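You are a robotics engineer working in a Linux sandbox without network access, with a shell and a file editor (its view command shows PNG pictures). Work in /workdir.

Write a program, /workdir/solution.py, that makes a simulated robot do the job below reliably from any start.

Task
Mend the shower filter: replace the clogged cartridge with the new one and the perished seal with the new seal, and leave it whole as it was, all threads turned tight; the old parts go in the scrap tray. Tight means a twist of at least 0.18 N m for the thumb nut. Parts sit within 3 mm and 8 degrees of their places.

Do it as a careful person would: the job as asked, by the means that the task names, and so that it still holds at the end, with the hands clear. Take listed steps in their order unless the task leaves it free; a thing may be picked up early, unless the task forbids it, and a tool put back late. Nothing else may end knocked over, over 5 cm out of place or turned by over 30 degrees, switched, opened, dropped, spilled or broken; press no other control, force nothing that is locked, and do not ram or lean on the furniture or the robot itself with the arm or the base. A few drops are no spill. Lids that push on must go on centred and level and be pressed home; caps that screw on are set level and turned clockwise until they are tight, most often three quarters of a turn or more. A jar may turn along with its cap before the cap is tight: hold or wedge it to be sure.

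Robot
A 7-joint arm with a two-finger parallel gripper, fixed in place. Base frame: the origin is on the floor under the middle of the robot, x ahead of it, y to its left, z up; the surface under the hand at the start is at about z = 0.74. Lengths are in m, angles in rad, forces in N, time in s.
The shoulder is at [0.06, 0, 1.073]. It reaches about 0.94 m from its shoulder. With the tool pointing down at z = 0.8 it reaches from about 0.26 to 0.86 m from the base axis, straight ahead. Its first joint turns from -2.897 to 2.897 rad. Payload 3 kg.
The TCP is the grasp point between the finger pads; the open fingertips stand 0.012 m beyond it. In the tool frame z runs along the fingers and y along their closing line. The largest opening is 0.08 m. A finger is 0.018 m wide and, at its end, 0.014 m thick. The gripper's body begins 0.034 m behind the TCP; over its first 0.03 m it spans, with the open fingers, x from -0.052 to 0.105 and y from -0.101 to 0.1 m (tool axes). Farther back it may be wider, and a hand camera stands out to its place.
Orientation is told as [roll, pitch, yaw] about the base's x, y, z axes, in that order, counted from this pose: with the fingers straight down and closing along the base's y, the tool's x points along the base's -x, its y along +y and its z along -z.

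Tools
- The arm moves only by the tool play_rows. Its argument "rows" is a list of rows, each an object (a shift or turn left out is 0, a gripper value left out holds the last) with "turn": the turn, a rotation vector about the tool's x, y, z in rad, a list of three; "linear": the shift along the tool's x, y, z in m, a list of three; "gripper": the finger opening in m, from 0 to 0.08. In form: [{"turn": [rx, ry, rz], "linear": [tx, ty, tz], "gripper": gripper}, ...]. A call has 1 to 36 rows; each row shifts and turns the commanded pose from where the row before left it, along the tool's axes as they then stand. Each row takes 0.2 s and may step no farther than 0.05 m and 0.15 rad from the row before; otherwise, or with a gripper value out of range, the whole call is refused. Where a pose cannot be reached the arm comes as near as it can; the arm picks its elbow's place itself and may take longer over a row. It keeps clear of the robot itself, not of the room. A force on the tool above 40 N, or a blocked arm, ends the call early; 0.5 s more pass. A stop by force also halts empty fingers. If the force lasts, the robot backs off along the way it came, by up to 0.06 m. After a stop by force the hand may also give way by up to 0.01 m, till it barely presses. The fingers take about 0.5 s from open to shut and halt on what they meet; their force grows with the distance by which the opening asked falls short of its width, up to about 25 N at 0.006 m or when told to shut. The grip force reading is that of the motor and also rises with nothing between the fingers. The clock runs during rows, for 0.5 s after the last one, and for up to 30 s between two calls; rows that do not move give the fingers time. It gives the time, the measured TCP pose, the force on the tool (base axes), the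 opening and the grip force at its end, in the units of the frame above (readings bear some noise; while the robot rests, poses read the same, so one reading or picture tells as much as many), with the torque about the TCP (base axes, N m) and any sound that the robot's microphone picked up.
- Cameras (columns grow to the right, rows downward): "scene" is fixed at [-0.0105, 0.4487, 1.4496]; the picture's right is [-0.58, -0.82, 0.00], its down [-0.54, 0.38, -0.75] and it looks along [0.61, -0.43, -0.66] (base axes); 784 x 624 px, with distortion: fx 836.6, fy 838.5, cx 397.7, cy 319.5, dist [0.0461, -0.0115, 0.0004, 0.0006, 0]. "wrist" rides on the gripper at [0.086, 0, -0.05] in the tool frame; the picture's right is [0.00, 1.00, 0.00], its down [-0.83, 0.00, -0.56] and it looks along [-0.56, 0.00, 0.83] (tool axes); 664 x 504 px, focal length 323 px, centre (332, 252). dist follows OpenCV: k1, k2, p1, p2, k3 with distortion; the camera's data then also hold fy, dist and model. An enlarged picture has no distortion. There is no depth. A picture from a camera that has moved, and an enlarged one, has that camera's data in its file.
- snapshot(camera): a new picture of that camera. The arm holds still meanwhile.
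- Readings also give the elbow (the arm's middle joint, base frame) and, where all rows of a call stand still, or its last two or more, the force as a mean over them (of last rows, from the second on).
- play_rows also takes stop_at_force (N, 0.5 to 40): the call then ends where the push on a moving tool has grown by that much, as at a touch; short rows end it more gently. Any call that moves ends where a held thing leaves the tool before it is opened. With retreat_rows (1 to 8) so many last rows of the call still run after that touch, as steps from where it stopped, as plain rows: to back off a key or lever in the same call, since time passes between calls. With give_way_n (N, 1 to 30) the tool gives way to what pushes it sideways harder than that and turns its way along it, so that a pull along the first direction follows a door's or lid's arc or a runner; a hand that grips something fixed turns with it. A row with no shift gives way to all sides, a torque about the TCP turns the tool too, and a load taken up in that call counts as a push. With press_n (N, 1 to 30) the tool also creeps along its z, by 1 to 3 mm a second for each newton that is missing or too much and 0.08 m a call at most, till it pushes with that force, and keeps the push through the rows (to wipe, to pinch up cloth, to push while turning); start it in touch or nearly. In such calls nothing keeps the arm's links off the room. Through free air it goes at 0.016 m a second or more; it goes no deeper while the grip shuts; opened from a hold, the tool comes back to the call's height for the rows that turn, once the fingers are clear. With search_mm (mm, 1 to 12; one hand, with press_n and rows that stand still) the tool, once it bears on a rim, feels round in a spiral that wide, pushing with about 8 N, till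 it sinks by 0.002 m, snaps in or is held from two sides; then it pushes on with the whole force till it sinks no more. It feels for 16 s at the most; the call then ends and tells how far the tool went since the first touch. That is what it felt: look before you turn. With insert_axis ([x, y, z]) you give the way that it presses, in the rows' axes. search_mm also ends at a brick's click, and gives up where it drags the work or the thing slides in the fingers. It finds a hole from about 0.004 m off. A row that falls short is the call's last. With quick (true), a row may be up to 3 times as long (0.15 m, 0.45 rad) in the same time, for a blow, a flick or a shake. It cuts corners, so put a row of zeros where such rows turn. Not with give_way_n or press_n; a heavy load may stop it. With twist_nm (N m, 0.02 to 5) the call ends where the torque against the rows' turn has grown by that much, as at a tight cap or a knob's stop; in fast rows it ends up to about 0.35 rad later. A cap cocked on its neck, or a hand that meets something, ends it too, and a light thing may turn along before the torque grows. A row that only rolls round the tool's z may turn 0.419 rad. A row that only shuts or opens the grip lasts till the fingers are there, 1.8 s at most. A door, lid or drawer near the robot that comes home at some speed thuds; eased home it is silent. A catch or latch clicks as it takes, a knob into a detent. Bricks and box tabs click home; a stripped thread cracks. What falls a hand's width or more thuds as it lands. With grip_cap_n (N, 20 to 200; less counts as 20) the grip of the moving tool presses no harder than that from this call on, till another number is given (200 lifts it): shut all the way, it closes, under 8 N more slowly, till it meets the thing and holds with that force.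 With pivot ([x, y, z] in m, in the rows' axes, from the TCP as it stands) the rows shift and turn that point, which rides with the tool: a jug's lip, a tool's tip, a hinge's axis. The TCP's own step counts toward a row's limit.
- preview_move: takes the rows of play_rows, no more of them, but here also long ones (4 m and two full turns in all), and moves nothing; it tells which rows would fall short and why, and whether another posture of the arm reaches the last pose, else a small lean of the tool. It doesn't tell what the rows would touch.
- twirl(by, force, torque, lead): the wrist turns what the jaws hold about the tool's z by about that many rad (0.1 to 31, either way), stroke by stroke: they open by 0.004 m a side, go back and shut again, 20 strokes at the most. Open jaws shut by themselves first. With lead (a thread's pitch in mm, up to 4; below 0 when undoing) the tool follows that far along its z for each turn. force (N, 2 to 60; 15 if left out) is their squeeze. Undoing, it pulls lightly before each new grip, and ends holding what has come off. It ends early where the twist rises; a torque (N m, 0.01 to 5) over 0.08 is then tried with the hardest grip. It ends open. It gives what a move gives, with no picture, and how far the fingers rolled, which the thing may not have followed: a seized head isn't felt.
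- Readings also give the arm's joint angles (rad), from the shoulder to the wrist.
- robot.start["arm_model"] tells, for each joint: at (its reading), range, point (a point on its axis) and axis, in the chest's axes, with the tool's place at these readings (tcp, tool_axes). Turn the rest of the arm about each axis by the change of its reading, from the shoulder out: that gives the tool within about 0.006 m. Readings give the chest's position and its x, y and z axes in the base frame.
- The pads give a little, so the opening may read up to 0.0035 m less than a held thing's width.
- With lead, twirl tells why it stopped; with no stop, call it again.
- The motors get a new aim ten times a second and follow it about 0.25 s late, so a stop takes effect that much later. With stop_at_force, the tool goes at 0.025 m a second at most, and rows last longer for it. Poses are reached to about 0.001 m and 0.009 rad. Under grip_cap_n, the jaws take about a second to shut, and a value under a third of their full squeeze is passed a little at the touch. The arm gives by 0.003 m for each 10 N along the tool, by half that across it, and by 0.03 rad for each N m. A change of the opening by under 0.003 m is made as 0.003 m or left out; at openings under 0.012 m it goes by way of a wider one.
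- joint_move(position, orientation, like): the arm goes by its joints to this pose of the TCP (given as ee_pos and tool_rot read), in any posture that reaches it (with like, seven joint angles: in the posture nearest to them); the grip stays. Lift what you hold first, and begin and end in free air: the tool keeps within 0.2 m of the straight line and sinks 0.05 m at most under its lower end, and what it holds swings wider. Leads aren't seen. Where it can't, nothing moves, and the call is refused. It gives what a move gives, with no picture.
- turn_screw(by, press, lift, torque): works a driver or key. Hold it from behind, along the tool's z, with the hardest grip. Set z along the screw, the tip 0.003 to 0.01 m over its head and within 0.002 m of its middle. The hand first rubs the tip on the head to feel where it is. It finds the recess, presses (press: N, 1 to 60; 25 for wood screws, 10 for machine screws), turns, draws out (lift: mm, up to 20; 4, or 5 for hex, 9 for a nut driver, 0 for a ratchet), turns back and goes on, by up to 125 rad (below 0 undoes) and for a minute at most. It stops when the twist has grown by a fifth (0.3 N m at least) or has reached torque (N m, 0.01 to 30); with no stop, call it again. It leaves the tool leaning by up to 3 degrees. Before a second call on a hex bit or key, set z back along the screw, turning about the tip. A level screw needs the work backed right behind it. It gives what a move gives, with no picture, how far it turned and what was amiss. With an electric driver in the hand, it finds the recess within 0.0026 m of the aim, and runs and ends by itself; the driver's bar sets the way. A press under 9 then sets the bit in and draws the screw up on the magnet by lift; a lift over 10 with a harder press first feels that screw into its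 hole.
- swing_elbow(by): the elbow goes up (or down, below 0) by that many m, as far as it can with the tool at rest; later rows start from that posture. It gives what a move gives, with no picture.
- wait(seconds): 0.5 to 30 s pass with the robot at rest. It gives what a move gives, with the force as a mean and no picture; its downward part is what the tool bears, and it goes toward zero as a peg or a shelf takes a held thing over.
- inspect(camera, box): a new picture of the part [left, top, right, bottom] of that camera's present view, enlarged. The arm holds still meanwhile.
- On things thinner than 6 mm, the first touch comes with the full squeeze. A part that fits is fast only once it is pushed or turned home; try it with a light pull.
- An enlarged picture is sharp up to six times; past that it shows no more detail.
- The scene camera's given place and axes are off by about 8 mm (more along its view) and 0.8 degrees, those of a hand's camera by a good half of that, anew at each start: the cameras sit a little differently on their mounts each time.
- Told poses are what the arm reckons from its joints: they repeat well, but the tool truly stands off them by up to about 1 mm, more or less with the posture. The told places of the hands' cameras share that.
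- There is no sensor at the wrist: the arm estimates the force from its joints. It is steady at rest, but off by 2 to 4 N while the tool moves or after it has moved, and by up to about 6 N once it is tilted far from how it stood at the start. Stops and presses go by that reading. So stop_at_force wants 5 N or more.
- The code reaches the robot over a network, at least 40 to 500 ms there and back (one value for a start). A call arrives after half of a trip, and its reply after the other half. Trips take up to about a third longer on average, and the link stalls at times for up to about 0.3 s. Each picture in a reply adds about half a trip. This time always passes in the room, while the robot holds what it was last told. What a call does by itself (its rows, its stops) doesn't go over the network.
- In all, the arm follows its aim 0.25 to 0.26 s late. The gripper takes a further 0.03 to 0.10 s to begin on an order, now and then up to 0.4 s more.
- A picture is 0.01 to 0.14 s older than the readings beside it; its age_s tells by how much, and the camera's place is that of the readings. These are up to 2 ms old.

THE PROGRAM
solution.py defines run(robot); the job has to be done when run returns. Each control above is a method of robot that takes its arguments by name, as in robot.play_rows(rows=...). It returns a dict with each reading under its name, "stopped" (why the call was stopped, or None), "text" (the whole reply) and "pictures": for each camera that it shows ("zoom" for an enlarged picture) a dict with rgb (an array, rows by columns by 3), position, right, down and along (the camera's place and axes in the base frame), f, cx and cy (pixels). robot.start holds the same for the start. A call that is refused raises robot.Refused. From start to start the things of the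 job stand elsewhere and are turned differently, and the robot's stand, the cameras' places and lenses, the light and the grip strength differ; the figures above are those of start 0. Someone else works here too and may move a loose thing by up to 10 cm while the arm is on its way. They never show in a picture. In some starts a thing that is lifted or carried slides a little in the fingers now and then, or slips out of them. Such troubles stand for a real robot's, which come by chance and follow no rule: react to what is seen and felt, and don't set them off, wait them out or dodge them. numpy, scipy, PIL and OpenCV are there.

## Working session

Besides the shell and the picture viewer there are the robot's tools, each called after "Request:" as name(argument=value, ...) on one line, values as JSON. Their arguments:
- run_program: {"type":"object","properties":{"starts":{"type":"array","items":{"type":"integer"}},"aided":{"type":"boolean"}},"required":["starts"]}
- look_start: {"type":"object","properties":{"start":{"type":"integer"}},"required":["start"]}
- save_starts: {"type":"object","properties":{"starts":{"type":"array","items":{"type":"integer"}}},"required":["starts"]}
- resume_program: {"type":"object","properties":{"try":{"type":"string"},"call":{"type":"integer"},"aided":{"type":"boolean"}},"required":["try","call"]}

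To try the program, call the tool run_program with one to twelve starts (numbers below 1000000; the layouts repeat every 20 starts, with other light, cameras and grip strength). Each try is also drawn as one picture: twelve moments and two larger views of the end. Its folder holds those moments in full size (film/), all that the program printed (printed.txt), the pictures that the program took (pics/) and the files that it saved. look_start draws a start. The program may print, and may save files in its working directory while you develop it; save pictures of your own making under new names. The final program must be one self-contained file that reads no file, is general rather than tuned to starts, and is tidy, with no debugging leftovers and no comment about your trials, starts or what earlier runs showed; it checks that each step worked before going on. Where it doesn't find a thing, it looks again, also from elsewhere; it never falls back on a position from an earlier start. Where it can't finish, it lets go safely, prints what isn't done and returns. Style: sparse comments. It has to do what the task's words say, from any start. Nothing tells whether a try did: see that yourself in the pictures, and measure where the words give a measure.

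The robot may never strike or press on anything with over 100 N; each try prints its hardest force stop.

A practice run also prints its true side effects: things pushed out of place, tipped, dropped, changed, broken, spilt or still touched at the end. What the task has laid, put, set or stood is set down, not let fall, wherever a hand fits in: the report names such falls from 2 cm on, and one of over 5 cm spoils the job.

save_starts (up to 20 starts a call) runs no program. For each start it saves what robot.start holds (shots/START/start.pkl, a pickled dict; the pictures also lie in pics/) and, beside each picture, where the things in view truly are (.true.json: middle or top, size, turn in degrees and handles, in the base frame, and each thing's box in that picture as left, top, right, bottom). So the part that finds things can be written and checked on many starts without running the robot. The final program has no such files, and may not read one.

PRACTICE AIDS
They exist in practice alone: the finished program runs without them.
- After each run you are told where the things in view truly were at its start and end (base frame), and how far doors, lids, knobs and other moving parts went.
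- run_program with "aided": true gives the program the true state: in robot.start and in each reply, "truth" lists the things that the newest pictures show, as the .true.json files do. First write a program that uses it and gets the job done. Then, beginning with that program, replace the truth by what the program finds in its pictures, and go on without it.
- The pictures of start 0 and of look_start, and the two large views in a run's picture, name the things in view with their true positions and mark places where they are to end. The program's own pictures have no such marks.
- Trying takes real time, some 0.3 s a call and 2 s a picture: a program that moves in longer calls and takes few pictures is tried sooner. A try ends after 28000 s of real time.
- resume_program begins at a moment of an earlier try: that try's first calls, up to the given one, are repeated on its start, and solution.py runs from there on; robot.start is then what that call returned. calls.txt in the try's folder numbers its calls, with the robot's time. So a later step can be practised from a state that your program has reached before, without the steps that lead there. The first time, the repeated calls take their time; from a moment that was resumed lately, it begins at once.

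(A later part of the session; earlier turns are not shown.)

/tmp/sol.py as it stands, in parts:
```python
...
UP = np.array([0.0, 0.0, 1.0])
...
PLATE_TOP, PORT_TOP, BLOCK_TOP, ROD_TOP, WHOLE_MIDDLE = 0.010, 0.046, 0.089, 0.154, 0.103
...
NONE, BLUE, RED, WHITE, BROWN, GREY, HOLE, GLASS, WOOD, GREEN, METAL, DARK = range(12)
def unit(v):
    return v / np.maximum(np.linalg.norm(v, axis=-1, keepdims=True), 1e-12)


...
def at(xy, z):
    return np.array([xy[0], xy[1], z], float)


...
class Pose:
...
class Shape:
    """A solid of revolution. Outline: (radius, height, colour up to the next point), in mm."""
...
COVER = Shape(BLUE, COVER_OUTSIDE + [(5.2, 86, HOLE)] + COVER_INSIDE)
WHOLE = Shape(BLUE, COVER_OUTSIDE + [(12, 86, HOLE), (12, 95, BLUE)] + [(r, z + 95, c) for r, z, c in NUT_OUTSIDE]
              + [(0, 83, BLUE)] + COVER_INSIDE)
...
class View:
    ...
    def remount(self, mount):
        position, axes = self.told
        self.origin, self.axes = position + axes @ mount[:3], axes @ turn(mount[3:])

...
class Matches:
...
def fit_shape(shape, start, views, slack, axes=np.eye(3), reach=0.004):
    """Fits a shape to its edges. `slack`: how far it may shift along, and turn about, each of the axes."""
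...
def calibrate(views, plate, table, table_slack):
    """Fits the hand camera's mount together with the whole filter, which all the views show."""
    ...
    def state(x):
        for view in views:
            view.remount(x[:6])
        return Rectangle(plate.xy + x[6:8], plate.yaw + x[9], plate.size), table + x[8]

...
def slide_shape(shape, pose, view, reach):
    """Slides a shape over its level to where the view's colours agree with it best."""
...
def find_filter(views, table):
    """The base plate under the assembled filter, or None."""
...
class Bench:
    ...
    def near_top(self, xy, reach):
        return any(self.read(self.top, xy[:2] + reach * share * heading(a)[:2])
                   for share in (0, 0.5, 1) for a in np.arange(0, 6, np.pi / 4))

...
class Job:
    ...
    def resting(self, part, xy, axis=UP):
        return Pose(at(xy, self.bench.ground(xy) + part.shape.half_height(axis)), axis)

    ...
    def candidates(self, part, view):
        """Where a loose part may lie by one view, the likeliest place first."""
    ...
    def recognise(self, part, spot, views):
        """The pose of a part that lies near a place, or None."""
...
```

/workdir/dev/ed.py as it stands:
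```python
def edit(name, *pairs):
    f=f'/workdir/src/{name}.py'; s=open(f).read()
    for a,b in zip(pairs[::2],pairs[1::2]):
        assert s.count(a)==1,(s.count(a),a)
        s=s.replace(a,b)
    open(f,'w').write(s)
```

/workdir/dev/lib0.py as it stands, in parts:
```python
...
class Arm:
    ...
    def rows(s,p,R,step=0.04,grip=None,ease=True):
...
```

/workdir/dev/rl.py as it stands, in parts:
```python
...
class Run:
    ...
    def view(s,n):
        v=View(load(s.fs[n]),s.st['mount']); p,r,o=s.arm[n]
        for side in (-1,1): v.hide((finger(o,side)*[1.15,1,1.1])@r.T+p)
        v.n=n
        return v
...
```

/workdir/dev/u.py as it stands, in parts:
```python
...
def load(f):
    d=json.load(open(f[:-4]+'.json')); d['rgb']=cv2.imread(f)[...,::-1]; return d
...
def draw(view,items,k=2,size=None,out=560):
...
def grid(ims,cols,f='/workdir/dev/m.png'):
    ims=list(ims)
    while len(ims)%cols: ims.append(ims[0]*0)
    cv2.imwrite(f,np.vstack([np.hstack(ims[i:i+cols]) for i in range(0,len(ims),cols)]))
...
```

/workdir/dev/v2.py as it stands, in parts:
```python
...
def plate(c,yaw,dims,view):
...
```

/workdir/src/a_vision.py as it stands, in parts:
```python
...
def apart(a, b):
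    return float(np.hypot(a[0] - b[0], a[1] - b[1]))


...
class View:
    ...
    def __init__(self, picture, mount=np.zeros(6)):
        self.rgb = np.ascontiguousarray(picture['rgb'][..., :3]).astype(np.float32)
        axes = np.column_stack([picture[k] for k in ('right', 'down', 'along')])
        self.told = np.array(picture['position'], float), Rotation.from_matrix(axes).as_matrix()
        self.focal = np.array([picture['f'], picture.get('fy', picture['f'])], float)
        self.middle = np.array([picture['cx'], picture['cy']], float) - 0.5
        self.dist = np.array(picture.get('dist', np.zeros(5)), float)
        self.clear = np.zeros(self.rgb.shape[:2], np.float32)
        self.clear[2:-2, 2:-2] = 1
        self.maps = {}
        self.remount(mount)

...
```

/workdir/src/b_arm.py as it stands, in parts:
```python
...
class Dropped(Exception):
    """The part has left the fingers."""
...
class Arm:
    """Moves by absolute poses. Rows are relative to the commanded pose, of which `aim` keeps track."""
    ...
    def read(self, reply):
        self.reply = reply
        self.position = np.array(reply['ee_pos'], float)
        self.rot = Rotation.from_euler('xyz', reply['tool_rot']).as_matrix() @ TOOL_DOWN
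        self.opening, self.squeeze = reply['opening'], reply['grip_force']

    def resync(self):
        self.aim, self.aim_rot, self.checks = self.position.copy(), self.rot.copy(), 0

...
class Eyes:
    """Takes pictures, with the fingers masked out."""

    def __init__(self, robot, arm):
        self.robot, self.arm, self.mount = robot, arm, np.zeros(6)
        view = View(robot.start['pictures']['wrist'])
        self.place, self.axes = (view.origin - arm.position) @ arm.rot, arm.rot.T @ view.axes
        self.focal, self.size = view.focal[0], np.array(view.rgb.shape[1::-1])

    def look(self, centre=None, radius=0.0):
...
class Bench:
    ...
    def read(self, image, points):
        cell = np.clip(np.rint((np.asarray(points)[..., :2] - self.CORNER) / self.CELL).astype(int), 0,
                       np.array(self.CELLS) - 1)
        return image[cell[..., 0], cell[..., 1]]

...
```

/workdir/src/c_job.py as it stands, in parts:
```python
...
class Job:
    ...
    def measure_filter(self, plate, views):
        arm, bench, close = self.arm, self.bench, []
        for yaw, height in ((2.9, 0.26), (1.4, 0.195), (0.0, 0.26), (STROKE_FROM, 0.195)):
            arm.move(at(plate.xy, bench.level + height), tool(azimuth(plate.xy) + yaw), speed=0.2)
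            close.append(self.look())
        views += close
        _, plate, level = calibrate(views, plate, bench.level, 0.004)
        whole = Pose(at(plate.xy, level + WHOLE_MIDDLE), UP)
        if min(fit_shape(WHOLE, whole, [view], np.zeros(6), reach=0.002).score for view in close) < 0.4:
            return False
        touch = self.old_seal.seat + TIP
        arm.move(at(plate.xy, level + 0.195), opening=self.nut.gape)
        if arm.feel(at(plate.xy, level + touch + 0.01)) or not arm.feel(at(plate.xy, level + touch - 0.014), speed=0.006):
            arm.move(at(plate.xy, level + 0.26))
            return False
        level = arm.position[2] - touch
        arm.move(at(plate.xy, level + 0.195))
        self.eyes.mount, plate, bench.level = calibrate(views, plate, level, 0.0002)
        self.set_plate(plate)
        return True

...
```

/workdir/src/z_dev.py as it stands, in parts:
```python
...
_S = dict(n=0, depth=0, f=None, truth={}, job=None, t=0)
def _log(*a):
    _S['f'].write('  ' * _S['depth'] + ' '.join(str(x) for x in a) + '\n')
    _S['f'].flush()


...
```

View /workdir/dev/m.png

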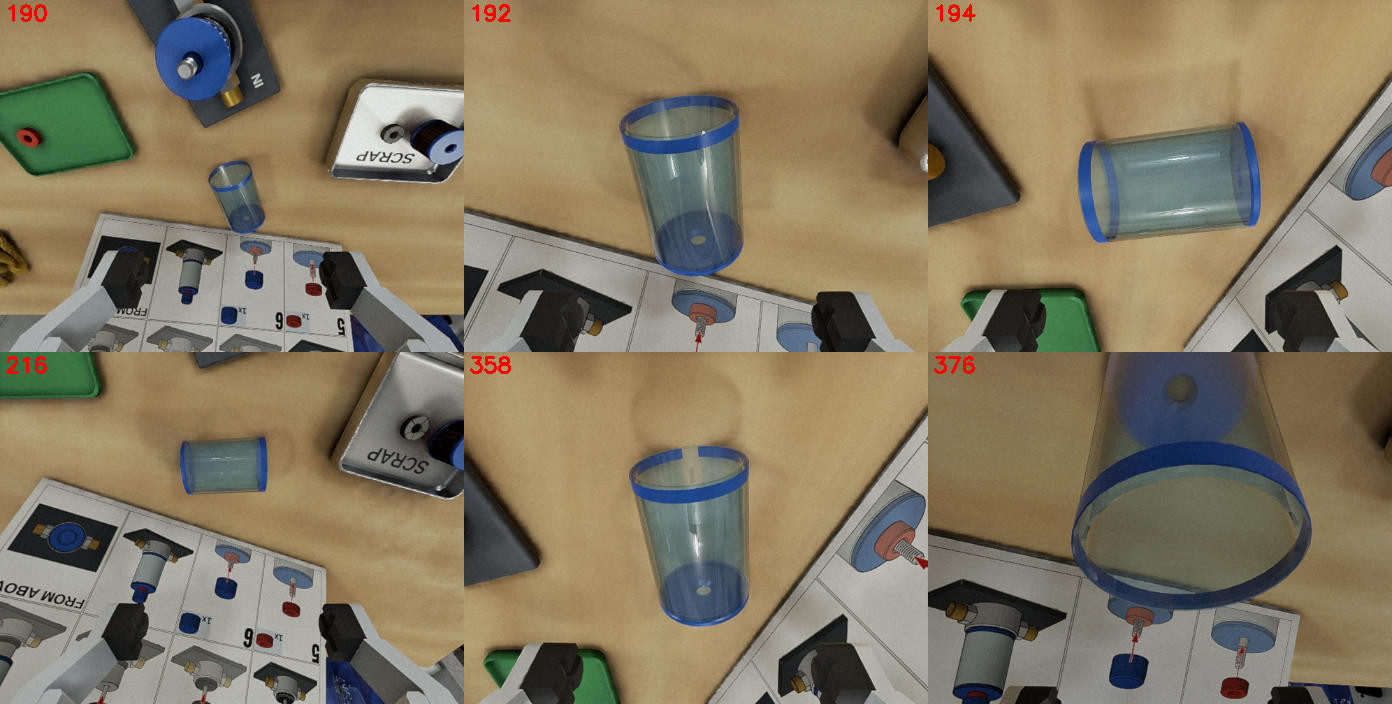

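```bash
cd /workdir/dev && python3 - <<'EOF'
from ed import edit
edit('c_job',"""            if not bench.near_top(spot, 0.03 + shape.height):
                continue""","""            if not (0.2 < np.hypot(*spot[:2]) < 0.95 and bench.near_top(spot, 0.03 + shape.height)):
                continue""")
EOF
cat > t18.py <<'EOF'
from rl import *
import time
r=Run('030_start18')
print(sorted(n for n in r.fs if n>185)[:60])
def job():
    j=r.job(176); j.stack=[p for p in j.stack if p is not j.cover]; j.cover.pose=None; return j
for n in (190,216,379):
    j=job(); c=j.candidates(j.cover,r.view(n))
    print(n,[(g.centre.round(3),g.axis.round(2),round(g.score,2)) for g in c[:3]])
for ns,spots in (((192,194),((0.614,0.112),(0.546,0.084),(0.627,0.117),(0.6,0.14))),((192,),((0.614,0.112),)),((194,),((0.614,0.112),)),((358,),((0.62,0.125),)),((216,),((0.6,0.11),)),((379,),((0.578,0.135),)),((376,),((0.578,0.135),))):
    for s in spots:
        j=job(); t=time.time(); p=j.recognise(j.cover,np.r_[s,0.77],[r.view(n) for n in ns])
        print(ns,s,p and (p.centre,p.axis.round(2),round(p.score,2)),round(time.time()-t,1))
EOF
python3 t18.py
```

```text
[190, 192, 194, 198, 201, 204, 206, 213, 216, 218, 220, 222, 224, 226, 228, 230, 232, 234, 236, 238, 240, 242, 244, 246, 248, 251, 254, 256, 258, 261, 264, 267, 269, 276, 279, 281, 283, 285, 287, 289, 291, 293, 295, 297, 299, 301, 303, 305, 307, 309, 311, 313, 315, 318, 321, 323, 325, 327, 329, 332]
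190 [(array([0.598, 0.113, 0.783]), array([0., 0., 1.]), 0.45), (array([0.674, 0.212, 0.783]), array([0., 0., 1.]), 0.36), (array([0.682, 0.127, 0.783]), array([-0., -0., -1.]), 0.29)]
216 [(array([0.6  , 0.107, 0.769]), array([ 0.2 , -0.98,  0.  ]), 0.71), (array([0.701, 0.208, 0.783]), array([0., 0., 1.]), 0.28), (array([ 0.693, -0.029,  0.783]), array([0., 0., 1.]), 0.2)]
379 [(array([0.578, 0.135, 0.783]), array([-0., -0., -1.]), 0.63), (array([0.702, 0.211, 0.783]), array([0., 0., 1.]), 0.28), (array([ 0.694, -0.026,  0.783]), array([0., 0., 1.]), 0.2)]
(192, 194) (0.614, 0.112) (array([0.6131, 0.1105, 0.7693]), array([0.95, 0.3 , 0.  ]), np.float64(0.49)) 1.8
(192, 194) (0.546, 0.084) (array([0.5366, 0.0864, 0.7705]), array([-0.95, -0.32, -0.  ]), np.float64(0.5)) 1.5
(192, 194) (0.627, 0.117) (array([0.6131, 0.1105, 0.7693]), array([0.95, 0.3 , 0.  ]), np.float64(0.48)) 1.6
(192, 194) (0.6, 0.14) (array([0.6131, 0.1105, 0.7693]), array([ 0.95,  0.3 , -0.  ]), np.float64(0.49)) 1.6
(192,) (0.614, 0.112) (array([0.6137, 0.1109, 0.7693]), array([ 0.96,  0.29, -0.03]), np.float64(0.82)) 1.1
(194,) (0.614, 0.112) (array([0.6129, 0.1102, 0.7689]), array([0.96, 0.29, 0.  ]), np.float64(0.54)) 1.0
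(358,) (0.62, 0.125) (array([0.6199, 0.1234, 0.769 ]), array([ 0.27, -0.96, -0.03]), np.float64(0.83)) 1.1
(216,) (0.6, 0.11) (array([0.6012, 0.1084, 0.7673]), array([ 0.24, -0.97, -0.  ]), np.float64(0.58)) 0.8
(379,) (0.578, 0.135) (array([0.572 , 0.1337, 0.7843]), array([ 0.,  0., -1.]), np.float64(0.63)) 0.9
(376,) (0.578, 0.135) (array([0.5717, 0.1336, 0.7831]), array([ 0.,  0., -1.]), np.float64(0.51)) 0.7
```

```bash
cd /workdir/dev && python3 - <<'EOF'
from ed import edit
edit('c_job',"""        guesses = [slide_shape(shape, self.resting(part, spot, axis), view, 0.04)""","""        guesses = [slide_shape(shape, self.resting(part, spot, axis), view, 0.025 + 1.4 * shape.size)""")
EOF
cat >> t18.py <<'EOF'
j=job()
for ns in ((192,194),(192,),(194,)):
  vs=[r.view(n) for n in ns]
  for c,a in (((0.6131, 0.1105, 0.7693),(0.95, 0.3,0)),((0.6131, 0.1105, 0.7693),(-0.95, -0.3,0)),((0.5366, 0.0864, 0.7705),(-0.95, -0.32,0))):
    p=fit_shape(COVER,Pose(np.array(c),unit(np.array(a,float))),vs,np.array([0.005, 0.005, 0.0003, 0, 0, 0.2]))
    print(ns,p.centre,p.axis.round(2),round(p.score,2),[round(slide_shape(COVER,p,v,0).score,2) for v in vs])
p=Pose(np.array((0.6131, 0.1105, 0.7693)),unit(np.array((0.95,0.3,0))))
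grid([draw(r.view(n),[(COVER,p)]) for n in (192,194)],2)
EOF
python3 t18.py | tail -20
```

```text
379 [(array([0.578, 0.135, 0.783]), array([-0., -0., -1.]), 0.63), (array([0.702, 0.211, 0.783]), array([0., 0., 1.]), 0.28), (array([ 0.694, -0.026,  0.783]), array([0., 0., 1.]), 0.2)]
(192, 194) (0.614, 0.112) (array([0.6131, 0.1105, 0.7693]), array([0.95, 0.3 , 0.  ]), np.float64(0.49)) 1.5
(192, 194) (0.546, 0.084) (array([0.6131, 0.1105, 0.7693]), array([0.95, 0.3 , 0.  ]), np.float64(0.49)) 1.5
(192, 194) (0.627, 0.117) (array([0.6131, 0.1105, 0.7693]), array([0.95, 0.3 , 0.  ]), np.float64(0.48)) 1.4
(192, 194) (0.6, 0.14) (array([0.6131, 0.1105, 0.7693]), array([ 0.95,  0.3 , -0.  ]), np.float64(0.49)) 1.4
(192,) (0.614, 0.112) (array([0.6137, 0.1109, 0.7693]), array([ 0.96,  0.29, -0.03]), np.float64(0.82)) 0.8
(194,) (0.614, 0.112) (array([0.6129, 0.1102, 0.7689]), array([0.96, 0.29, 0.  ]), np.float64(0.54)) 0.8
(358,) (0.62, 0.125) (array([0.6199, 0.1234, 0.769 ]), array([ 0.27, -0.96, -0.03]), np.float64(0.83)) 0.8
(216,) (0.6, 0.11) (array([0.6012, 0.1084, 0.7673]), array([ 0.24, -0.97, -0.  ]), np.float64(0.58)) 0.8
(379,) (0.578, 0.135) (array([0.572 , 0.1337, 0.7843]), array([ 0.,  0., -1.]), np.float64(0.63)) 0.8
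(376,) (0.578, 0.135) (array([0.5717, 0.1336, 0.7831]), array([ 0.,  0., -1.]), np.float64(0.51)) 0.7
(192, 194) [0.6131 0.1105 0.7693] [0.95 0.3  0.  ] 0.47 [0.75, 0.85]
(192, 194) [0.6128 0.1107 0.7696] [-0.96 -0.29  0.  ] 0.48 [0.22, 0.6]
(192, 194) [0.5365 0.0869 0.7709] [-0.95 -0.31 -0.  ] 0.51 [0.34, 0.24]
(192,) [0.6136 0.111  0.7687] [ 0.96  0.29 -0.  ] 0.61 [0.79]
(192,) [0.6131 0.1109 0.7691] [-0.96 -0.29  0.  ] 0.69 [0.24]
(192,) [0.5356 0.0871 0.7708] [-0.96 -0.29 -0.  ] 0.53 [0.32]
(194,) [0.6129 0.1102 0.7689] [0.96 0.29 0.  ] 0.54 [0.83]
(194,) [0.6126 0.1104 0.7692] [-0.96 -0.29  0.  ] 0.51 [0.6]
(194,) [0.5366 0.0876 0.7714] [-0.95 -0.31 -0.  ] 0.53 [0.24]
```

View /workdir/dev/m.png

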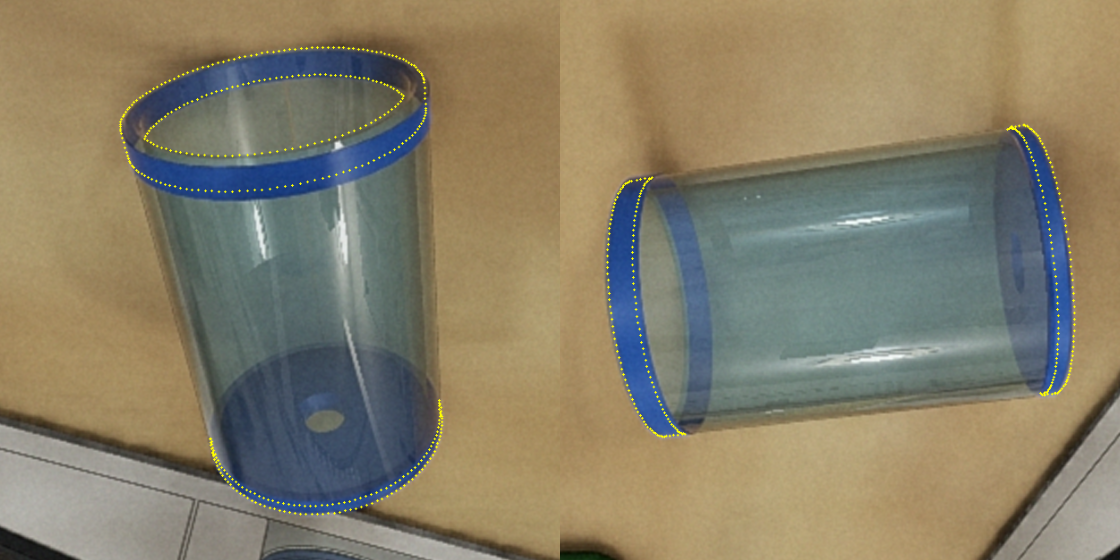

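```bash
cd /workdir/dev && cat > tband.py <<'EOF'
from rl import *
r=Run('030_start18')
cases=[((192,),(0.6131,0.1105,0.7693),(0.95,0.3,0)),((194,),(0.6131,0.1105,0.7693),(0.95,0.3,0)),((192,194),(0.6131,0.1105,0.7693),(0.95,0.3,0)),((358,),(0.62,0.1234,0.769),(0.27,-0.96,0)),((216,),(0.6012,0.1084,0.769),(0.24,-0.97,0)),((379,),(0.572,0.1337,0.783),(0,0,-1)),((376,),(0.572,0.1337,0.783),(0,0,-1))]
V={n:r.view(n) for c in cases for n in c[0]}
for lo,hi,ri,R in ((5,83,26,29),(5,83,28.4,29),(5.5,82.5,28.4,29),(6,82,28.4,29),(6,83,28.4,29),(6.5,82,28.4,29),(6,81.5,28.4,29),(6,82,28.4,29.3),(6,82,28.0,28.7)):
    out=[(ri,0,BLUE),(R,0,BLUE),(R,lo,GLASS),(R-.4,lo,GLASS),(R-.4,hi,BLUE),(R,hi,BLUE),(R,85.3,BLUE),(R-.7,86,BLUE)]
    sh=Shape(BLUE,out+[(5.2,86,HOLE),(5.2,hi,BLUE),(ri,hi,GLASS),(ri,lo,BLUE)])
    s=[]
    for ns,c,a in cases:
        p=fit_shape(sh,Pose(np.array(c),unit(np.array(a,float))),[V[n] for n in ns],np.array([0.005,0.005,0.0005,0,0,0.2])); s.append(round(p.score,2))
    print(lo,hi,ri,R,s,round(np.mean(s),3))
EOF
python3 tband.py; cat chk.py | head -50
```

```text
5 83 26 29 [np.float64(0.61), np.float64(0.54), np.float64(0.48), np.float64(0.63), np.float64(0.59), np.float64(0.63), np.float64(0.51)] 0.57
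5 83 28.4 29 [np.float64(0.47), np.float64(0.54), np.float64(0.39), np.float64(0.49), np.float64(0.59), np.float64(0.61), np.float64(0.29)] 0.483
5.5 82.5 28.4 29 [np.float64(0.63), np.float64(0.62), np.float64(0.44), np.float64(0.73), np.float64(0.92), np.float64(0.63), np.float64(0.41)] 0.626
6 82 28.4 29 [np.float64(0.74), np.float64(0.93), np.float64(0.7), np.float64(0.78), np.float64(0.94), np.float64(0.67), np.float64(0.81)] 0.796
6 83 28.4 29 [np.float64(0.65), np.float64(0.73), np.float64(0.57), np.float64(0.72), np.float64(0.81), np.float64(0.62), np.float64(0.81)] 0.701
6.5 82 28.4 29 [np.float64(0.75), np.float64(0.94), np.float64(0.71), np.float64(0.75), np.float64(0.94), np.float64(0.68), np.float64(0.62)] 0.77
6 81.5 28.4 29 [np.float64(0.76), np.float64(0.93), np.float64(0.72), np.float64(0.8), np.float64(0.94), np.float64(0.69), np.float64(0.81)] 0.807
6 82 28.4 29.3 [np.float64(0.74), np.float64(0.94), np.float64(0.55), np.float64(0.79), np.float64(0.93), np.float64(0.68), np.float64(0.67)] 0.757
6 82 28.0 28.7 [np.float64(0.7), np.float64(0.93), np.float64(0.74), np.float64(0.7), np.float64(0.95), np.float64(0.64), np.float64(0.71)] 0.767
from rl import *
# survey and hover looks on all saved runs
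for d in sorted(glob.glob('/workdir/runs/029_*')+glob.glob('/workdir/runs/030_*')+glob.glob('/workdir/runs/028_start[234]')):
    r=Run(d.split('/')[-1]); cks=sorted(int(f.split('_')[-1][:-4]) for f in glob.glob(r.d+'/ck_*')); j=r.job(cks[1]); b=j.bench
    s=int(d.split('start')[-1]); T=truth(s); ns=[n for n in r.fs if n<cks[1]]
    vs=[r.view(n) for n in ns[:3]]
    for v in vs: v.remount(np.zeros(6))
    p=find_filter(vs,.74); e=apart(p.xy,b.plate.xy)*1e3 if p else -1
    out=f'{d[-11:]} views {len(ns)} filter err {e:.0f}'
    for part in (j.new_cartridge,j.new_seal):
        ref=part.pose or Pose(np.array(T[part.name].get("middle",[0,0,0])) if part.name in T else np.zeros(3),UP); part.pose=None
        for n in ns[2:3]:
            c=j.candidates(part,r.view(n))
            out+=f' | {len(c)} '+(f'err {apart(c[0].centre,ref.centre)*1e3:.0f} z{c[0].axis[2]:.0f} s{c[0].score:.2f} next {c[1].score if len(c)>1 else 0:.2f}' if c else '')
        part.pose=ref
    print(out)
```

```bash
cd /workdir/dev && cat > cal.py <<'EOF'
from rl import *
from multiprocessing import Pool
def one(d):
    r=Run(d.split('/')[-1]); cks=sorted(int(f.split('_')[-1][:-4]) for f in glob.glob(r.d+'/ck_*')); j=r.job(cks[1]); b=j.bench
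    ns=[n for n in r.fs if n<cks[1]][-7:]
    vs=[r.view(n) for n in ns]
    for v in vs: v.remount(np.zeros(6))
    p=find_filter(vs[:3],.74)
    _,p,l=calibrate(vs,p,.74,0.004)
    sc=min(fit_shape(WHOLE,Pose(at(p.xy,l+WHOLE_MIDDLE),UP),[v],np.zeros(6),reach=0.002).score for v in vs[3:])
    m,p2,l2=calibrate(vs,p,b.level,0.0002)
    return f'{d[-11:]} dlevel {1e3*(l-b.level):5.1f} sc {sc:.2f} dxy {1e3*(p2.xy-b.plate.xy).round(5)} dmount {1e3*(m-r.st["mount"]).round(4)}'
with Pool(8) as P: print('\n'.join(P.map(one,sorted(glob.glob('/workdir/runs/029_*')+glob.glob('/workdir/runs/030_*'))[::2])))
EOF
nproc; python3 cal.py; python3 - <<'EOF'
from ed import edit
edit('a_vision',"""COVER_OUTSIDE = [(26, 0, BLUE), (29, 0, BLUE), (29, 5, GLASS), (28.6, 5, GLASS), (28.6, 83, BLUE), (29, 83, BLUE),
                 (29, 85.3, BLUE), (28.3, 86, BLUE)]
COVER_INSIDE = [(5.2, 83, BLUE), (26, 83, GLASS), (26, 5, BLUE)]""","""COVER_OUTSIDE = [(28.4, 0, BLUE), (29, 0, BLUE), (29, 6, GLASS), (28.6, 6, GLASS), (28.6, 82, BLUE), (29, 82, BLUE),
                 (29, 85.3, BLUE), (28.3, 86, BLUE)]
COVER_INSIDE = [(5.2, 82, BLUE), (28.4, 82, GLASS), (28.4, 6, BLUE)]""","+ [(0, 83, BLUE)] +","+ [(0, 82, BLUE)] +")
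EOF
python3 cal.py
```

```text
2
/029_start1 dlevel  -1.9 sc 0.78 dxy [-0. -0.] dmount [ 0. -0.  0.  0. -0. -0.]
029_start11 dlevel   0.8 sc 0.79 dxy [-0. -0.] dmount [-0.  0. -0.  0.  0.  0.]
/029_start6 dlevel  -1.1 sc 0.75 dxy [0. 0.] dmount [ 0. -0.  0.  0. -0. -0.]
/029_start8 dlevel  -0.5 sc 0.81 dxy [-0.  0.] dmount [ 0. -0.  0.  0. -0.  0.]
/030_start0 dlevel   1.9 sc 0.73 dxy [-0. -0.] dmount [ 0.  0. -0. -0. -0.  0.]
030_start13 dlevel   1.5 sc 0.79 dxy [0. 0.] dmount [-0.  0. -0.  0.  0.  0.]
030_start15 dlevel  -4.8 sc 0.78 dxy [-0.  0.] dmount [ 0. -0.  0. -0. -0.  0.]
030_start17 dlevel   1.2 sc 0.77 dxy [-0. -0.] dmount [-0.  0. -0.  0. -0. -0.]
030_start19 dlevel   1.2 sc 0.76 dxy [-0. -0.] dmount [-0.  0. -0. -0.  0. -0.]
/029_start1 dlevel  -1.7 sc 0.80 dxy [ 0.03 -0.06] dmount [-0.  -0.3 -0.1 -0.7 -0.2 -0. ]
029_start11 dlevel   1.9 sc 0.90 dxy [ 0.01 -0.  ] dmount [-0.  -0.3 -0.1 -0.5  0.2  0.1]
/029_start6 dlevel   0.1 sc 0.80 dxy [ 0.03 -0.04] dmount [ 0.  -0.3 -0.1 -0.7 -0.1  0. ]
/029_start8 dlevel  -0.5 sc 0.85 dxy [0.01 0.01] dmount [ 0.  -0.2 -0.3 -0.6 -0.2 -0. ]
/030_start0 dlevel   4.4 sc 0.68 dxy [0.05 0.  ] dmount [ 0.1 -0.4 -0.2 -1.2 -0.2 -0.3]
030_start13 dlevel   2.4 sc 0.89 dxy [-0.    0.01] dmount [ 0.  -0.3 -0.1 -0.4 -0.1 -0.2]
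030_start15 dlevel  -5.8 sc 0.91 dxy [ 0.03 -0.02] dmount [-0.  -0.4 -0.1 -1.   0.1  0.1]
030_start17 dlevel   2.2 sc 0.85 dxy [ 0.02 -0.  ] dmount [-0.  -0.3 -0.1 -0.7  0.1  0.2]
030_start19 dlevel   2.2 sc 0.79 dxy [ 0.03 -0.  ] dmount [-0.  -0.2 -0.1 -0.6  0.2  0.1]
```

```bash
cd /workdir && python3 - <<'EOF'
import pickle,glob
print([round(pickle.load(open(f,'rb'))['level'],4) for f in sorted(glob.glob('runs/029*/state.pkl')+glob.glob('runs/030*/state.pkl'))])
EOF
cd dev; python3 t18.py | tail -20 | cut -c1-150
```

```text
[np.float64(0.7402), np.float64(0.7402), np.float64(0.7406), np.float64(0.7403), np.float64(0.7401), np.float64(0.7407), np.float64(0.7404), np.float64(0.7404), np.float64(0.7399), np.float64(0.7411), np.float64(0.7405), np.float64(0.74), np.float64(0.7405), np.float64(0.7406), np.float64(0.7395), np.float64(0.7404), np.float64(0.7405)]
379 [(array([0.578, 0.135, 0.783]), array([-0., -0., -1.]), 0.67), (array([0.702, 0.211, 0.783]), array([0., 0., 1.]), 0.3), (array([ 0.694, -0.026,  
(192, 194) (0.614, 0.112) (array([0.6131, 0.1105, 0.7693]), array([ 0.95,  0.3 , -0.  ]), np.float64(0.7)) 1.5
(192, 194) (0.546, 0.084) (array([0.6131, 0.1105, 0.7693]), array([ 0.95,  0.3 , -0.  ]), np.float64(0.7)) 1.8
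(192, 194) (0.627, 0.117) (array([0.6131, 0.1105, 0.7693]), array([0.95, 0.3 , 0.  ]), np.float64(0.7)) 1.7
(192, 194) (0.6, 0.14) (array([0.6131, 0.1104, 0.7693]), array([ 0.95,  0.3 , -0.  ]), np.float64(0.71)) 1.3
(192,) (0.614, 0.112) (array([0.6136, 0.111 , 0.7688]), array([ 0.96,  0.29, -0.  ]), np.float64(0.74)) 0.8
(194,) (0.614, 0.112) (array([0.6129, 0.1102, 0.7688]), array([0.96, 0.29, 0.  ]), np.float64(0.93)) 0.7
(358,) (0.62, 0.125) (array([0.62  , 0.1235, 0.7688]), array([ 0.26, -0.96, -0.  ]), np.float64(0.78)) 0.8
(216,) (0.6, 0.11) (array([0.6011, 0.1083, 0.7674]), array([ 0.24, -0.97,  0.  ]), np.float64(0.93)) 0.8
(379,) (0.578, 0.135) (array([0.5721, 0.1337, 0.7839]), array([ 0.,  0., -1.]), np.float64(0.67)) 0.9
(376,) (0.578, 0.135) (array([0.5716, 0.1335, 0.7831]), array([ 0.,  0., -1.]), np.float64(0.81)) 0.6
(192, 194) [0.6131 0.1105 0.7693] [0.95 0.3  0.  ] 0.7 [0.79, 0.84]
(192, 194) [0.6128 0.1108 0.7701] [-0.96 -0.29  0.  ] 0.44 [0.24, 0.58]
(192, 194) [0.5368 0.0874 0.7703] [-0.95 -0.3   0.  ] 0.7 [0.35, 0.24]
(192,) [0.6136 0.111  0.7688] [0.96 0.29 0.  ] 0.75 [0.83]
(192,) [0.6129 0.1108 0.7702] [-0.96 -0.29  0.  ] 0.59 [0.25]
(192,) [0.5366 0.0874 0.7707] [-0.96 -0.29  0.  ] 0.93 [0.35]
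(194,) [0.6129 0.1102 0.7688] [ 0.96  0.29 -0.  ] 0.93 [0.82]
(194,) [0.6125 0.1103 0.7691] [-0.96 -0.29 -0.  ] 0.51 [0.58]
(194,) [0.5369 0.0878 0.7707] [-0.95 -0.3   0.  ] 0.62 [0.24]
```

```bash
cd /workdir/dev && python3 - <<'EOF'
from ed import edit
edit('c_job',"calibrate(views, plate, bench.level, 0.004)","calibrate(views, plate, bench.level, 0.0005)")
import pickle
fp={}
for s in range(20):
    d=pickle.load(open(f'/workdir/shots/{s}/start.pkl','rb'))
    fp[s]=round(float(d['pictures']['scene']['position'][0]),4), round(float(d['pictures']['scene']['position'][1]),4)
print(fp)
open('/workdir/src/z_dev.py','a').write('''

_FP = %r
_DROPS = {}
_play, _travel, _ck = Arm.play, Job.travel, _checkpoint


def _checkpoint(job, step):
    _S['cur'] = step; _ck(job, step)


def _tr(self, *a, **k):
    _S['travel'] = True
    try:
        return _travel(self, *a, **k)
    finally:
        _S['travel'] = False


def _pl(self, rows, **options):
    job = _S['job']
    if 'plan' not in _S:
        p = self.robot.start['pictures']['scene']['position']
        _S['plan'] = next((dict(_DROPS.get(s, {})) for s, f in _FP.items() if apart(f, p) < 2e-4), {})
    if _S.get('travel') and job.held and self.loaded and len(rows) >= 6 and _S['cur'] in _S['plan']:
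        frac, tilt = _S['plan'].pop(_S['cur'])
        _play(self, rows[:max(1, int(frac * len(rows)))], **options)
        _log('INJECT', job.held.name, frac, tilt)
        self.loaded = False
        n = int(abs(tilt) / 0.14) + 1
        there = [{'linear': [0, 0, -0.015]}] * (2 if tilt else 0) + [{'turn': [0, tilt / n, 0]}] * n
        self.robot.play_rows(rows=there + [{}, {'gripper': 0.08}, {}, {}, {}] + [{'turn': [0, -tilt / n, 0]}] * n)
        _play(self, [{'gripper': 0.0}, {}])
        self.resync()
        raise Dropped()
    return _play(self, rows, **options)


Arm.play, Job.travel = _pl, _tr
exec(_PLAN) if '_PLAN' in globals() else None
''' % fp)
EOF
python3 - <<'EOF'
s=open('/workdir/src/z_dev.py').read().replace("exec(_PLAN) if '_PLAN' in globals() else None\n","")
open('/workdir/src/z_dev.py','w').write(s)
EOF
cd /workdir; cat > mk.sh <<'EOF'
#!/bin/sh
# mk.sh | mk.sh final | mk.sh drops
cd /workdir; cat src/a_vision.py src/b_arm.py src/c_job.py > solution.py
[ "$1" = final ] || cat src/z_dev.py >> solution.py
[ "$1" = drops ] && cat dev/drop_plan.py >> solution.py
python3 -m pyflakes solution.py 2>/dev/null; python3 -c "import ast;ast.parse(open('solution.py').read())"
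EOF
cat > dev/drop_plan.py <<'EOF'
# step: (fraction of the carry, tilt). 1 nut off, 2 old seal, 3 cover off, 4 old cart, 5 new cart, 6 cover on, 7 new seal, 8 nut on
_DROPS = {18: {6: (0.6, 0.6)}, 1: {1: (0.05, 0), 5: (0.5, 0.8)}, 2: {2: (0.3, 0), 8: (0.5, 0.9)}, 3: {3: (0.5, 0.6), 7: (0.6, 0.9)},
          4: {4: (0.4, 0.8), 7: (0.95, 0)}, 5: {1: (0.5, 0.9), 6: (0.9, 0)}, 6: {5: (0.9, 0), 8: (0.95, 0)}, 7: {2: (0.05, 0), 3: (0.15, 0)}}
EOF
./mk.sh drops; wc -l solution.py
```

```text
{0: (-0.0105, 0.4487), 1: (0.5276, 1.0111), 2: (0.5511, -0.5585), 3: (0.4288, -0.6072), 4: (0.3289, 0.7853), 5: (0.2888, 0.9306), 6: (0.3017, -0.3351), 7: (0.315, 0.6671), 8: (0.133, 0.6863), 9: (0.2546, -0.6221), 10: (0.3358, 0.626), 11: (0.4443, -0.6489), 12: (0.3449, 0.6287), 13: (0.1772, 0.4615), 14: (0.2531, 0.69), 15: (0.0797, 0.4885), 16: (0.5026, 0.6134), 17: (0.1396, 0.5059), 18: (0.0623, -0.2911), 19: (0.2126, -0.3409)}
1833 solution.py
```

Request:
run_program(starts=[18,1,2,3,4,5,6,7], aided=true)

```text
start 18: the program ran to its end; ended at 725 s after 475 calls; force stops 0; side effects: none; picture: runs/031_start18/film.png
truly, at the start (base frame, m): filter head middle [0.436, 0.081, 0.817], turned -156.0 degrees; carbon block middle [0.436, 0.081, 0.811], turned -156.0 degrees; new cartridge middle [0.518, -0.085, 0.762], turned -79.0 degrees; filter cover middle [0.436, 0.081, 0.828], turned -156.0 degrees; new seal middle [0.532, -0.153, 0.748], turned -79.0 degrees; thumb nut middle [0.436, 0.081, 0.89], turned -156.0 degrees; clogged cartridge middle [0.436, 0.081, 0.847], turned -156.0 degrees; perished seal middle [0.436, 0.081, 0.875], turned -156.0 degrees; scrap top [0.527, 0.313, 0.744], turned -94.0 degrees; scrap tray middle [0.527,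 0.313, 0.754], turned -94.0 degrees
truly, at the end (base frame, m): filter head middle [0.429, 0.081, 0.817], turned -152.0 degrees; carbon block middle [0.428, 0.08, 0.811], turned -153.0 degrees; new cartridge middle [0.429, 0.08, 0.847], turned -43.0 degrees; filter cover middle [0.429, 0.08, 0.828], turned 24.0 degrees; new seal middle [0.429, 0.08, 0.875], turned -82.0 degrees; thumb nut middle [0.429, 0.081, 0.89], turned 68.0 degrees; clogged cartridge middle [0.527, 0.321, 0.762], turned -131.0 degrees; perished seal middle [0.521, 0.27, 0.748], turned -87.0 degrees; scrap top [0.528, 0.313, 0.744], turned -94.0 degrees; filter tray middle [0.524, -0.114, 0.745], turned -79.0 degrees; scrap tray middle [0.528, 0.313, 0.754], turned -94.0 degrees; filter leaflet middle [0.802, 0.077, 0.873], turned -101.0 degrees

start 1: the program ran to its end; ended at 783 s after 524 calls; force stops 0; side effects: none; picture: runs/031_start1/film.png
truly, at the start (base frame, m): filter head middle [0.601, 0.217, 0.817], turned -53.0 degrees; carbon block middle [0.601, 0.217, 0.811], turned -53.0 degrees; new cartridge middle [0.662, 0.007, 0.762], turned -82.0 degrees; filter cover middle [0.601, 0.217, 0.828], turned -53.0 degrees; new seal middle [0.672, -0.063, 0.748], turned -82.0 degrees; thumb nut middle [0.601, 0.217, 0.89], turned -53.0 degrees; clogged cartridge middle [0.601, 0.217, 0.847], turned -53.0 degrees; perished seal middle [0.601, 0.217, 0.875], turned -53.0 degrees; scrap top [0.677, 0.471, 0.744], turned -70.0 degrees; filter tray middle [0.666, -0.023, 0.745], turned -82.0 degrees
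truly, at the end (base frame, m): filter head middle [0.593, 0.208, 0.817], turned -58.0 degrees; carbon block middle [0.592, 0.208, 0.811], turned -58.0 degrees; new cartridge middle [0.593, 0.208, 0.847], turned -76.0 degrees; filter cover middle [0.593, 0.208, 0.828], turned 28.0 degrees; new seal middle [0.594, 0.208, 0.875], turned -136.0 degrees; thumb nut middle [0.593, 0.208, 0.89], turned 71.0 degrees; clogged cartridge middle [0.674, 0.475, 0.762], turned -41.0 degrees; perished seal middle [0.657, 0.524, 0.748], turned 7.0 degrees; scrap top [0.676, 0.472, 0.744], turned -70.0 degrees; filter tray middle [0.666, -0.023, 0.745], turned -82.0 degrees; scrap tray middle [0.676, 0.472, 0.754], turned -70.0 degrees; filter leaflet middle [0.967, 0.227, 0.873], turned -110.0 degrees

start 2: the program ran to its end; ended at 1127 s after 642 calls; force stops 0; side effects: wf perished was dropped, not set down; picture: runs/031_start2/film.png
truly, at the start (base frame, m): filter head middle [0.788, 0.153, 0.817], turned -114.0 degrees; carbon block middle [0.788, 0.153, 0.811], turned -114.0 degrees; new cartridge middle [0.73, -0.046, 0.762], turned -102.0 degrees; filter cover middle [0.788, 0.153, 0.828], turned -114.0 degrees; new seal middle [0.716, -0.115, 0.748], turned -102.0 degrees; thumb nut middle [0.788, 0.153, 0.89], turned -114.0 degrees; clogged cartridge middle [0.788, 0.153, 0.847], turned -114.0 degrees; perished seal middle [0.788, 0.153, 0.875], turned -114.0 degrees; scrap top [0.714, 0.365, 0.744], turned -83.0 degrees; scrap tray middle [0.714, 0.365, 0.754], turned -83.0 degrees
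truly, at the end (base frame, m): filter head middle [0.805, 0.14, 0.817], turned -102.0 degrees; carbon block middle [0.805, 0.141, 0.811], turned -102.0 degrees; new cartridge middle [0.805, 0.141, 0.847], turned -67.0 degrees; filter cover middle [0.805, 0.14, 0.828], turned -115.0 degrees; new seal middle [0.806, 0.14, 0.875], turned 172.0 degrees; thumb nut middle [0.805, 0.14, 0.89], turned 18.0 degrees; clogged cartridge middle [0.714, 0.364, 0.762], turned -89.0 degrees; perished seal middle [0.778, 0.192, 0.756], turned -75.0 degrees; scrap top [0.714, 0.365, 0.744], turned -83.0 degrees; filter leaflet middle [1.061, 0.2, 0.873], turned -89.0 degrees; filter tray middle [0.724, -0.076, 0.745], turned -102.0 degrees; scrap tray middle [0.714, 0.365, 0.754], turned -83.0 degrees
Not done: the perished seal may not be in the scrap tray (the perished seal could not be picked up).

start 3: the program ran to its end; ended at 541 s after 278 calls; force stops 0; side effects: wf bowl on the floor; picture: runs/031_start3/film.png
truly, at the start (base frame, m): filter head middle [0.661, 0.08, 0.817], turned -84.0 degrees; carbon block middle [0.661, 0.08, 0.811], turned -84.0 degrees; new cartridge middle [0.731, -0.086, 0.762], turned -91.0 degrees; filter cover middle [0.661, 0.08, 0.828], turned -84.0 degrees; new seal middle [0.73, -0.156, 0.748], turned -91.0 degrees; thumb nut middle [0.661, 0.08, 0.89], turned -84.0 degrees; clogged cartridge middle [0.661, 0.08, 0.847], turned -84.0 degrees; perished seal middle [0.661, 0.08, 0.875], turned -84.0 degrees; scrap top [0.71, 0.322, 0.744], turned -116.0 degrees; scrap tray middle [0.71, 0.322, 0.754], turned -116.0 degrees
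truly, at the end (base frame, m): filter head middle [0.667, 0.082, 0.817], turned -79.0 degrees; carbon block middle [0.668, 0.082, 0.811], turned -79.0 degrees; new cartridge middle [0.731, -0.086, 0.762], turned -91.0 degrees; new seal middle [0.73, -0.156, 0.748], turned -91.0 degrees; thumb nut middle [0.515, 0.074, 0.75], turned -4.0 degrees; clogged cartridge middle [0.668, 0.082, 0.847], turned -79.0 degrees; perished seal middle [0.721, 0.386, 0.755], turned 147.0 degrees; scrap top [0.71, 0.322, 0.744], turned -116.0 degrees; scrap tray middle [0.71, 0.322, 0.754], turned -116.0 degrees; filter tray middle [0.731, -0.116, 0.745], turned -91.0 degrees
Not done: the perished seal may not be in the scrap tray (the perished seal is out of reach).
Stopped: the cover was not found. Not done: taking off the cover, scrapping the clogged cartridge, fitting the new cartridge, putting back the cover, fitting the new seal, screwing the thumb nut tight.

start 4: the program ran to its end; ended at 693 s after 336 calls; force stops 0; side effects: none; picture: runs/031_start4/film.png
truly, at the start (base frame, m): filter head middle [0.554, 0.13, 0.817], turned -53.0 degrees; carbon block middle [0.554, 0.13, 0.811], turned -53.0 degrees; new cartridge middle [0.582, -0.031, 0.762], turned -89.0 degrees; filter cover middle [0.554, 0.13, 0.828], turned -53.0 degrees; new seal middle [0.584, -0.101, 0.748], turned -89.0 degrees; thumb nut middle [0.554, 0.13, 0.89], turned -53.0 degrees; clogged cartridge middle [0.554, 0.13, 0.847], turned -53.0 degrees; perished seal middle [0.554, 0.13, 0.875], turned -53.0 degrees; scrap top [0.569, 0.408, 0.744], turned -59.0 degrees; scrap tray middle [0.569, 0.408, 0.754], turned -59.0 degrees
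truly, at the end (base frame, m): filter head middle [0.562, 0.131, 0.817], turned -48.0 degrees; carbon block middle [0.562, 0.132, 0.811], turned -47.0 degrees; new cartridge middle [0.562, 0.131, 0.847], turned -12.0 degrees; filter cover middle [0.562, 0.131, 0.828], turned -30.0 degrees; new seal middle [0.616, 0.032, 0.751], turned 146.0 degrees; thumb nut middle [0.425, 0.061, 0.75], turned 26.0 degrees; clogged cartridge middle [0.571, 0.409, 0.766], turned -31.0 degrees; perished seal middle [0.551, 0.435, 0.748], turned 33.0 degrees; scrap top [0.569, 0.408, 0.744], turned -59.0 degrees; filter tray middle [0.585, -0.06, 0.745], turned -89.0 degrees; filter leaflet middle [0.853, 0.114, 0.873], turned -93.0 degrees; scrap tray middle [0.569, 0.408, 0.754], turned -59.0 degrees
Stopped: the new seal could not be picked up. Not done: fitting the new seal, screwing the thumb nut tight.

start 5: the program ran to its end; ended at 675 s after 318 calls; force stops 1, the hardest at 60 N; side effects: none; picture: runs/031_start5/film.png
truly, at the start (base frame, m): filter head middle [0.656, 0.06, 0.817], turned -82.0 degrees; carbon block middle [0.656, 0.06, 0.811], turned -82.0 degrees; new cartridge middle [0.637, -0.135, 0.762], turned -94.0 degrees; filter cover middle [0.656, 0.06, 0.828], turned -82.0 degrees; new seal middle [0.633, -0.205, 0.748], turned -94.0 degrees; thumb nut middle [0.656, 0.06, 0.89], turned -82.0 degrees; clogged cartridge middle [0.656, 0.06, 0.847], turned -82.0 degrees; perished seal middle [0.656, 0.06, 0.875], turned -82.0 degrees; scrap top [0.606, 0.267, 0.744], turned -71.0 degrees
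truly, at the end (base frame, m): filter head middle [0.649, 0.059, 0.817], turned -87.0 degrees; carbon block middle [0.649, 0.059, 0.811], turned -86.0 degrees; new cartridge middle [0.649, 0.059, 0.847], turned -89.0 degrees; filter cover middle [0.647, 0.058, 0.854], turned -87.0 degrees; new seal middle [0.633, -0.205, 0.748], turned -94.0 degrees; thumb nut middle [0.574, 0.118, 0.75], turned 153.0 degrees; clogged cartridge middle [0.607, 0.267, 0.762], turned -71.0 degrees; perished seal middle [0.59, 0.319, 0.748], turned 5.0 degrees; scrap top [0.606, 0.267, 0.744], turned -71.0 degrees; filter tray middle [0.635, -0.165, 0.745], turned -94.0 degrees; yellow t-shirt middle [0.883, -0.431, 0.772], its own corners (two of the hem, then the upper outer ends) [[0.806, -0.436, 0.742], [0.876, -0.428, 0.741], [0.935, -0.525, 0.741], [0.829, -0.361, 0.741]], the middle of its top edge [0.974, -0.457, 0.742], 20% lying open; filter leaflet middle [0.933, 0.168, 0.873], turned -89.0 degrees
Stopped: the cover was not found. Not done: putting back the cover, fitting the new seal, screwing the thumb nut tight.

start 6: the program ran to its end; ended at 500 s after 302 calls; force stops 0; side effects: wf nut on the floor; picture: runs/031_start6/film.png
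truly, at the start (base frame, m): filter head middle [0.64, 0.083, 0.817], turned -101.0 degrees; carbon block middle [0.64, 0.083, 0.811], turned -101.0 degrees; new cartridge middle [0.662, -0.11, 0.762], turned -72.0 degrees; filter cover middle [0.64, 0.083, 0.828], turned -101.0 degrees; new seal middle [0.683, -0.176, 0.748], turned -72.0 degrees; thumb nut middle [0.64, 0.083, 0.89], turned -101.0 degrees; clogged cartridge middle [0.64, 0.083, 0.847], turned -101.0 degrees; perished seal middle [0.64, 0.083, 0.875], turned -101.0 degrees; scrap top [0.681, 0.335, 0.744], turned -110.0 degrees; filter tray middle [0.671, -0.138, 0.745], turned -72.0 degrees
truly, at the end (base frame, m): filter head middle [0.629, 0.084, 0.817], turned -108.0 degrees; carbon block middle [0.629, 0.085, 0.811], turned -109.0 degrees; new cartridge middle [0.629, 0.084, 0.847], turned 80.0 degrees; filter cover middle [0.629, 0.084, 0.828], turned -99.0 degrees; new seal middle [0.63, 0.084, 0.876], turned -102.0 degrees; clogged cartridge middle [0.694, 0.339, 0.762], turned -114.0 degrees; perished seal middle [0.666, 0.3, 0.748], turned -44.0 degrees; scrap top [0.681, 0.336, 0.744], turned -110.0 degrees; filter tray middle [0.671, -0.139, 0.745], turned -73.0 degrees
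Stopped: the thumb nut was not found. Not done: screwing the thumb nut tight.

start 7: the program ran to its end; ended at 433 s after 224 calls; force stops 2, the hardest at 42 N; side effects: none; picture: runs/031_start7/film.png
truly, at the start (base frame, m): filter head middle [0.555, 0.163, 0.817], turned -140.0 degrees; carbon block middle [0.555, 0.163, 0.811], turned -140.0 degrees; new cartridge middle [0.699, -0.039, 0.762], turned -96.0 degrees; filter cover middle [0.555, 0.163, 0.828], turned -140.0 degrees; new seal middle [0.691, -0.108, 0.748], turned -96.0 degrees; thumb nut middle [0.555, 0.163, 0.89], turned -140.0 degrees; clogged cartridge middle [0.555, 0.163, 0.847], turned -140.0 degrees; perished seal middle [0.555, 0.163, 0.875], turned -140.0 degrees; scrap top [0.662, 0.361, 0.744], turned -81.0 degrees; filter tray middle [0.696, -0.069, 0.745], turned -96.0 degrees
truly, at the end (base frame, m): filter head middle [0.551, 0.162, 0.817], turned -136.0 degrees; carbon block middle [0.551, 0.161, 0.811], turned -167.0 degrees; new cartridge middle [0.699, -0.039, 0.762], turned -96.0 degrees; filter cover middle [0.551, 0.166, 0.854], turned -78.0 degrees; new seal middle [0.691, -0.108, 0.748], turned -96.0 degrees; thumb nut middle [0.457, 0.287, 0.75], turned 79.0 degrees; clogged cartridge middle [0.551, 0.163, 0.847], turned 13.0 degrees; perished seal middle [0.663, 0.347, 0.748], turned -61.0 degrees; scrap top [0.662, 0.361, 0.744], turned -81.0 degrees; filter tray middle [0.696, -0.069, 0.745], turned -96.0 degrees; filter leaflet middle [1.001, 0.247, 0.873], turned -86.0 degrees; scrap tray middle [0.662, 0.361, 0.754], turned -81.0 degrees
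Stopped: the cover was not found. Not done: taking off the cover, scrapping the clogged cartridge, fitting the new cartridge, putting back the cover, fitting the new seal, screwing the thumb nut tight.
```

```bash
cd /workdir; for s in 18 1 2 3 4 5 6 7; do echo "== $s"; grep -n "INJECT\|Dropped" runs/031_start$s/log.txt | grep -v "! travel\|! lower\|! mount\|! start_th\|! discard\|! park" | cut -c1-100 | head -8; done
```

```text
== 18
203:      ! lift_off_rod Dropped()
204:    ! try_to_pick Dropped()
205:  ! pick Dropped()
371:        INJECT cover 0.6 0.6
== 1
120:      INJECT thumb nut 0.05 0
313:        INJECT new cartridge 0.5 0.8
== 2
158:      ! lift_off_rod Dropped()
159:    ! try_to_pick Dropped()
160:  ! pick Dropped()
195:      INJECT perished seal 0.3 0
921:        INJECT thumb nut 0.5 0.9
== 3
617:      INJECT cover 0.5 0.6
== 4
227:      ! lift_off_rod Dropped()
228:    ! try_to_pick Dropped()
229:  ! pick Dropped()
264:      INJECT clogged cartridge 0.4 0.8
496:          INJECT new seal 0.95 0
== 5
120:      INJECT thumb nut 0.5 0.9
340:        INJECT cover 0.9 0
== 6
264:        INJECT new cartridge 0.9 0
525:        INJECT thumb nut 0.95 0
== 7
155:      INJECT perished seal 0.05 0
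243:      INJECT cover 0.15 0
```

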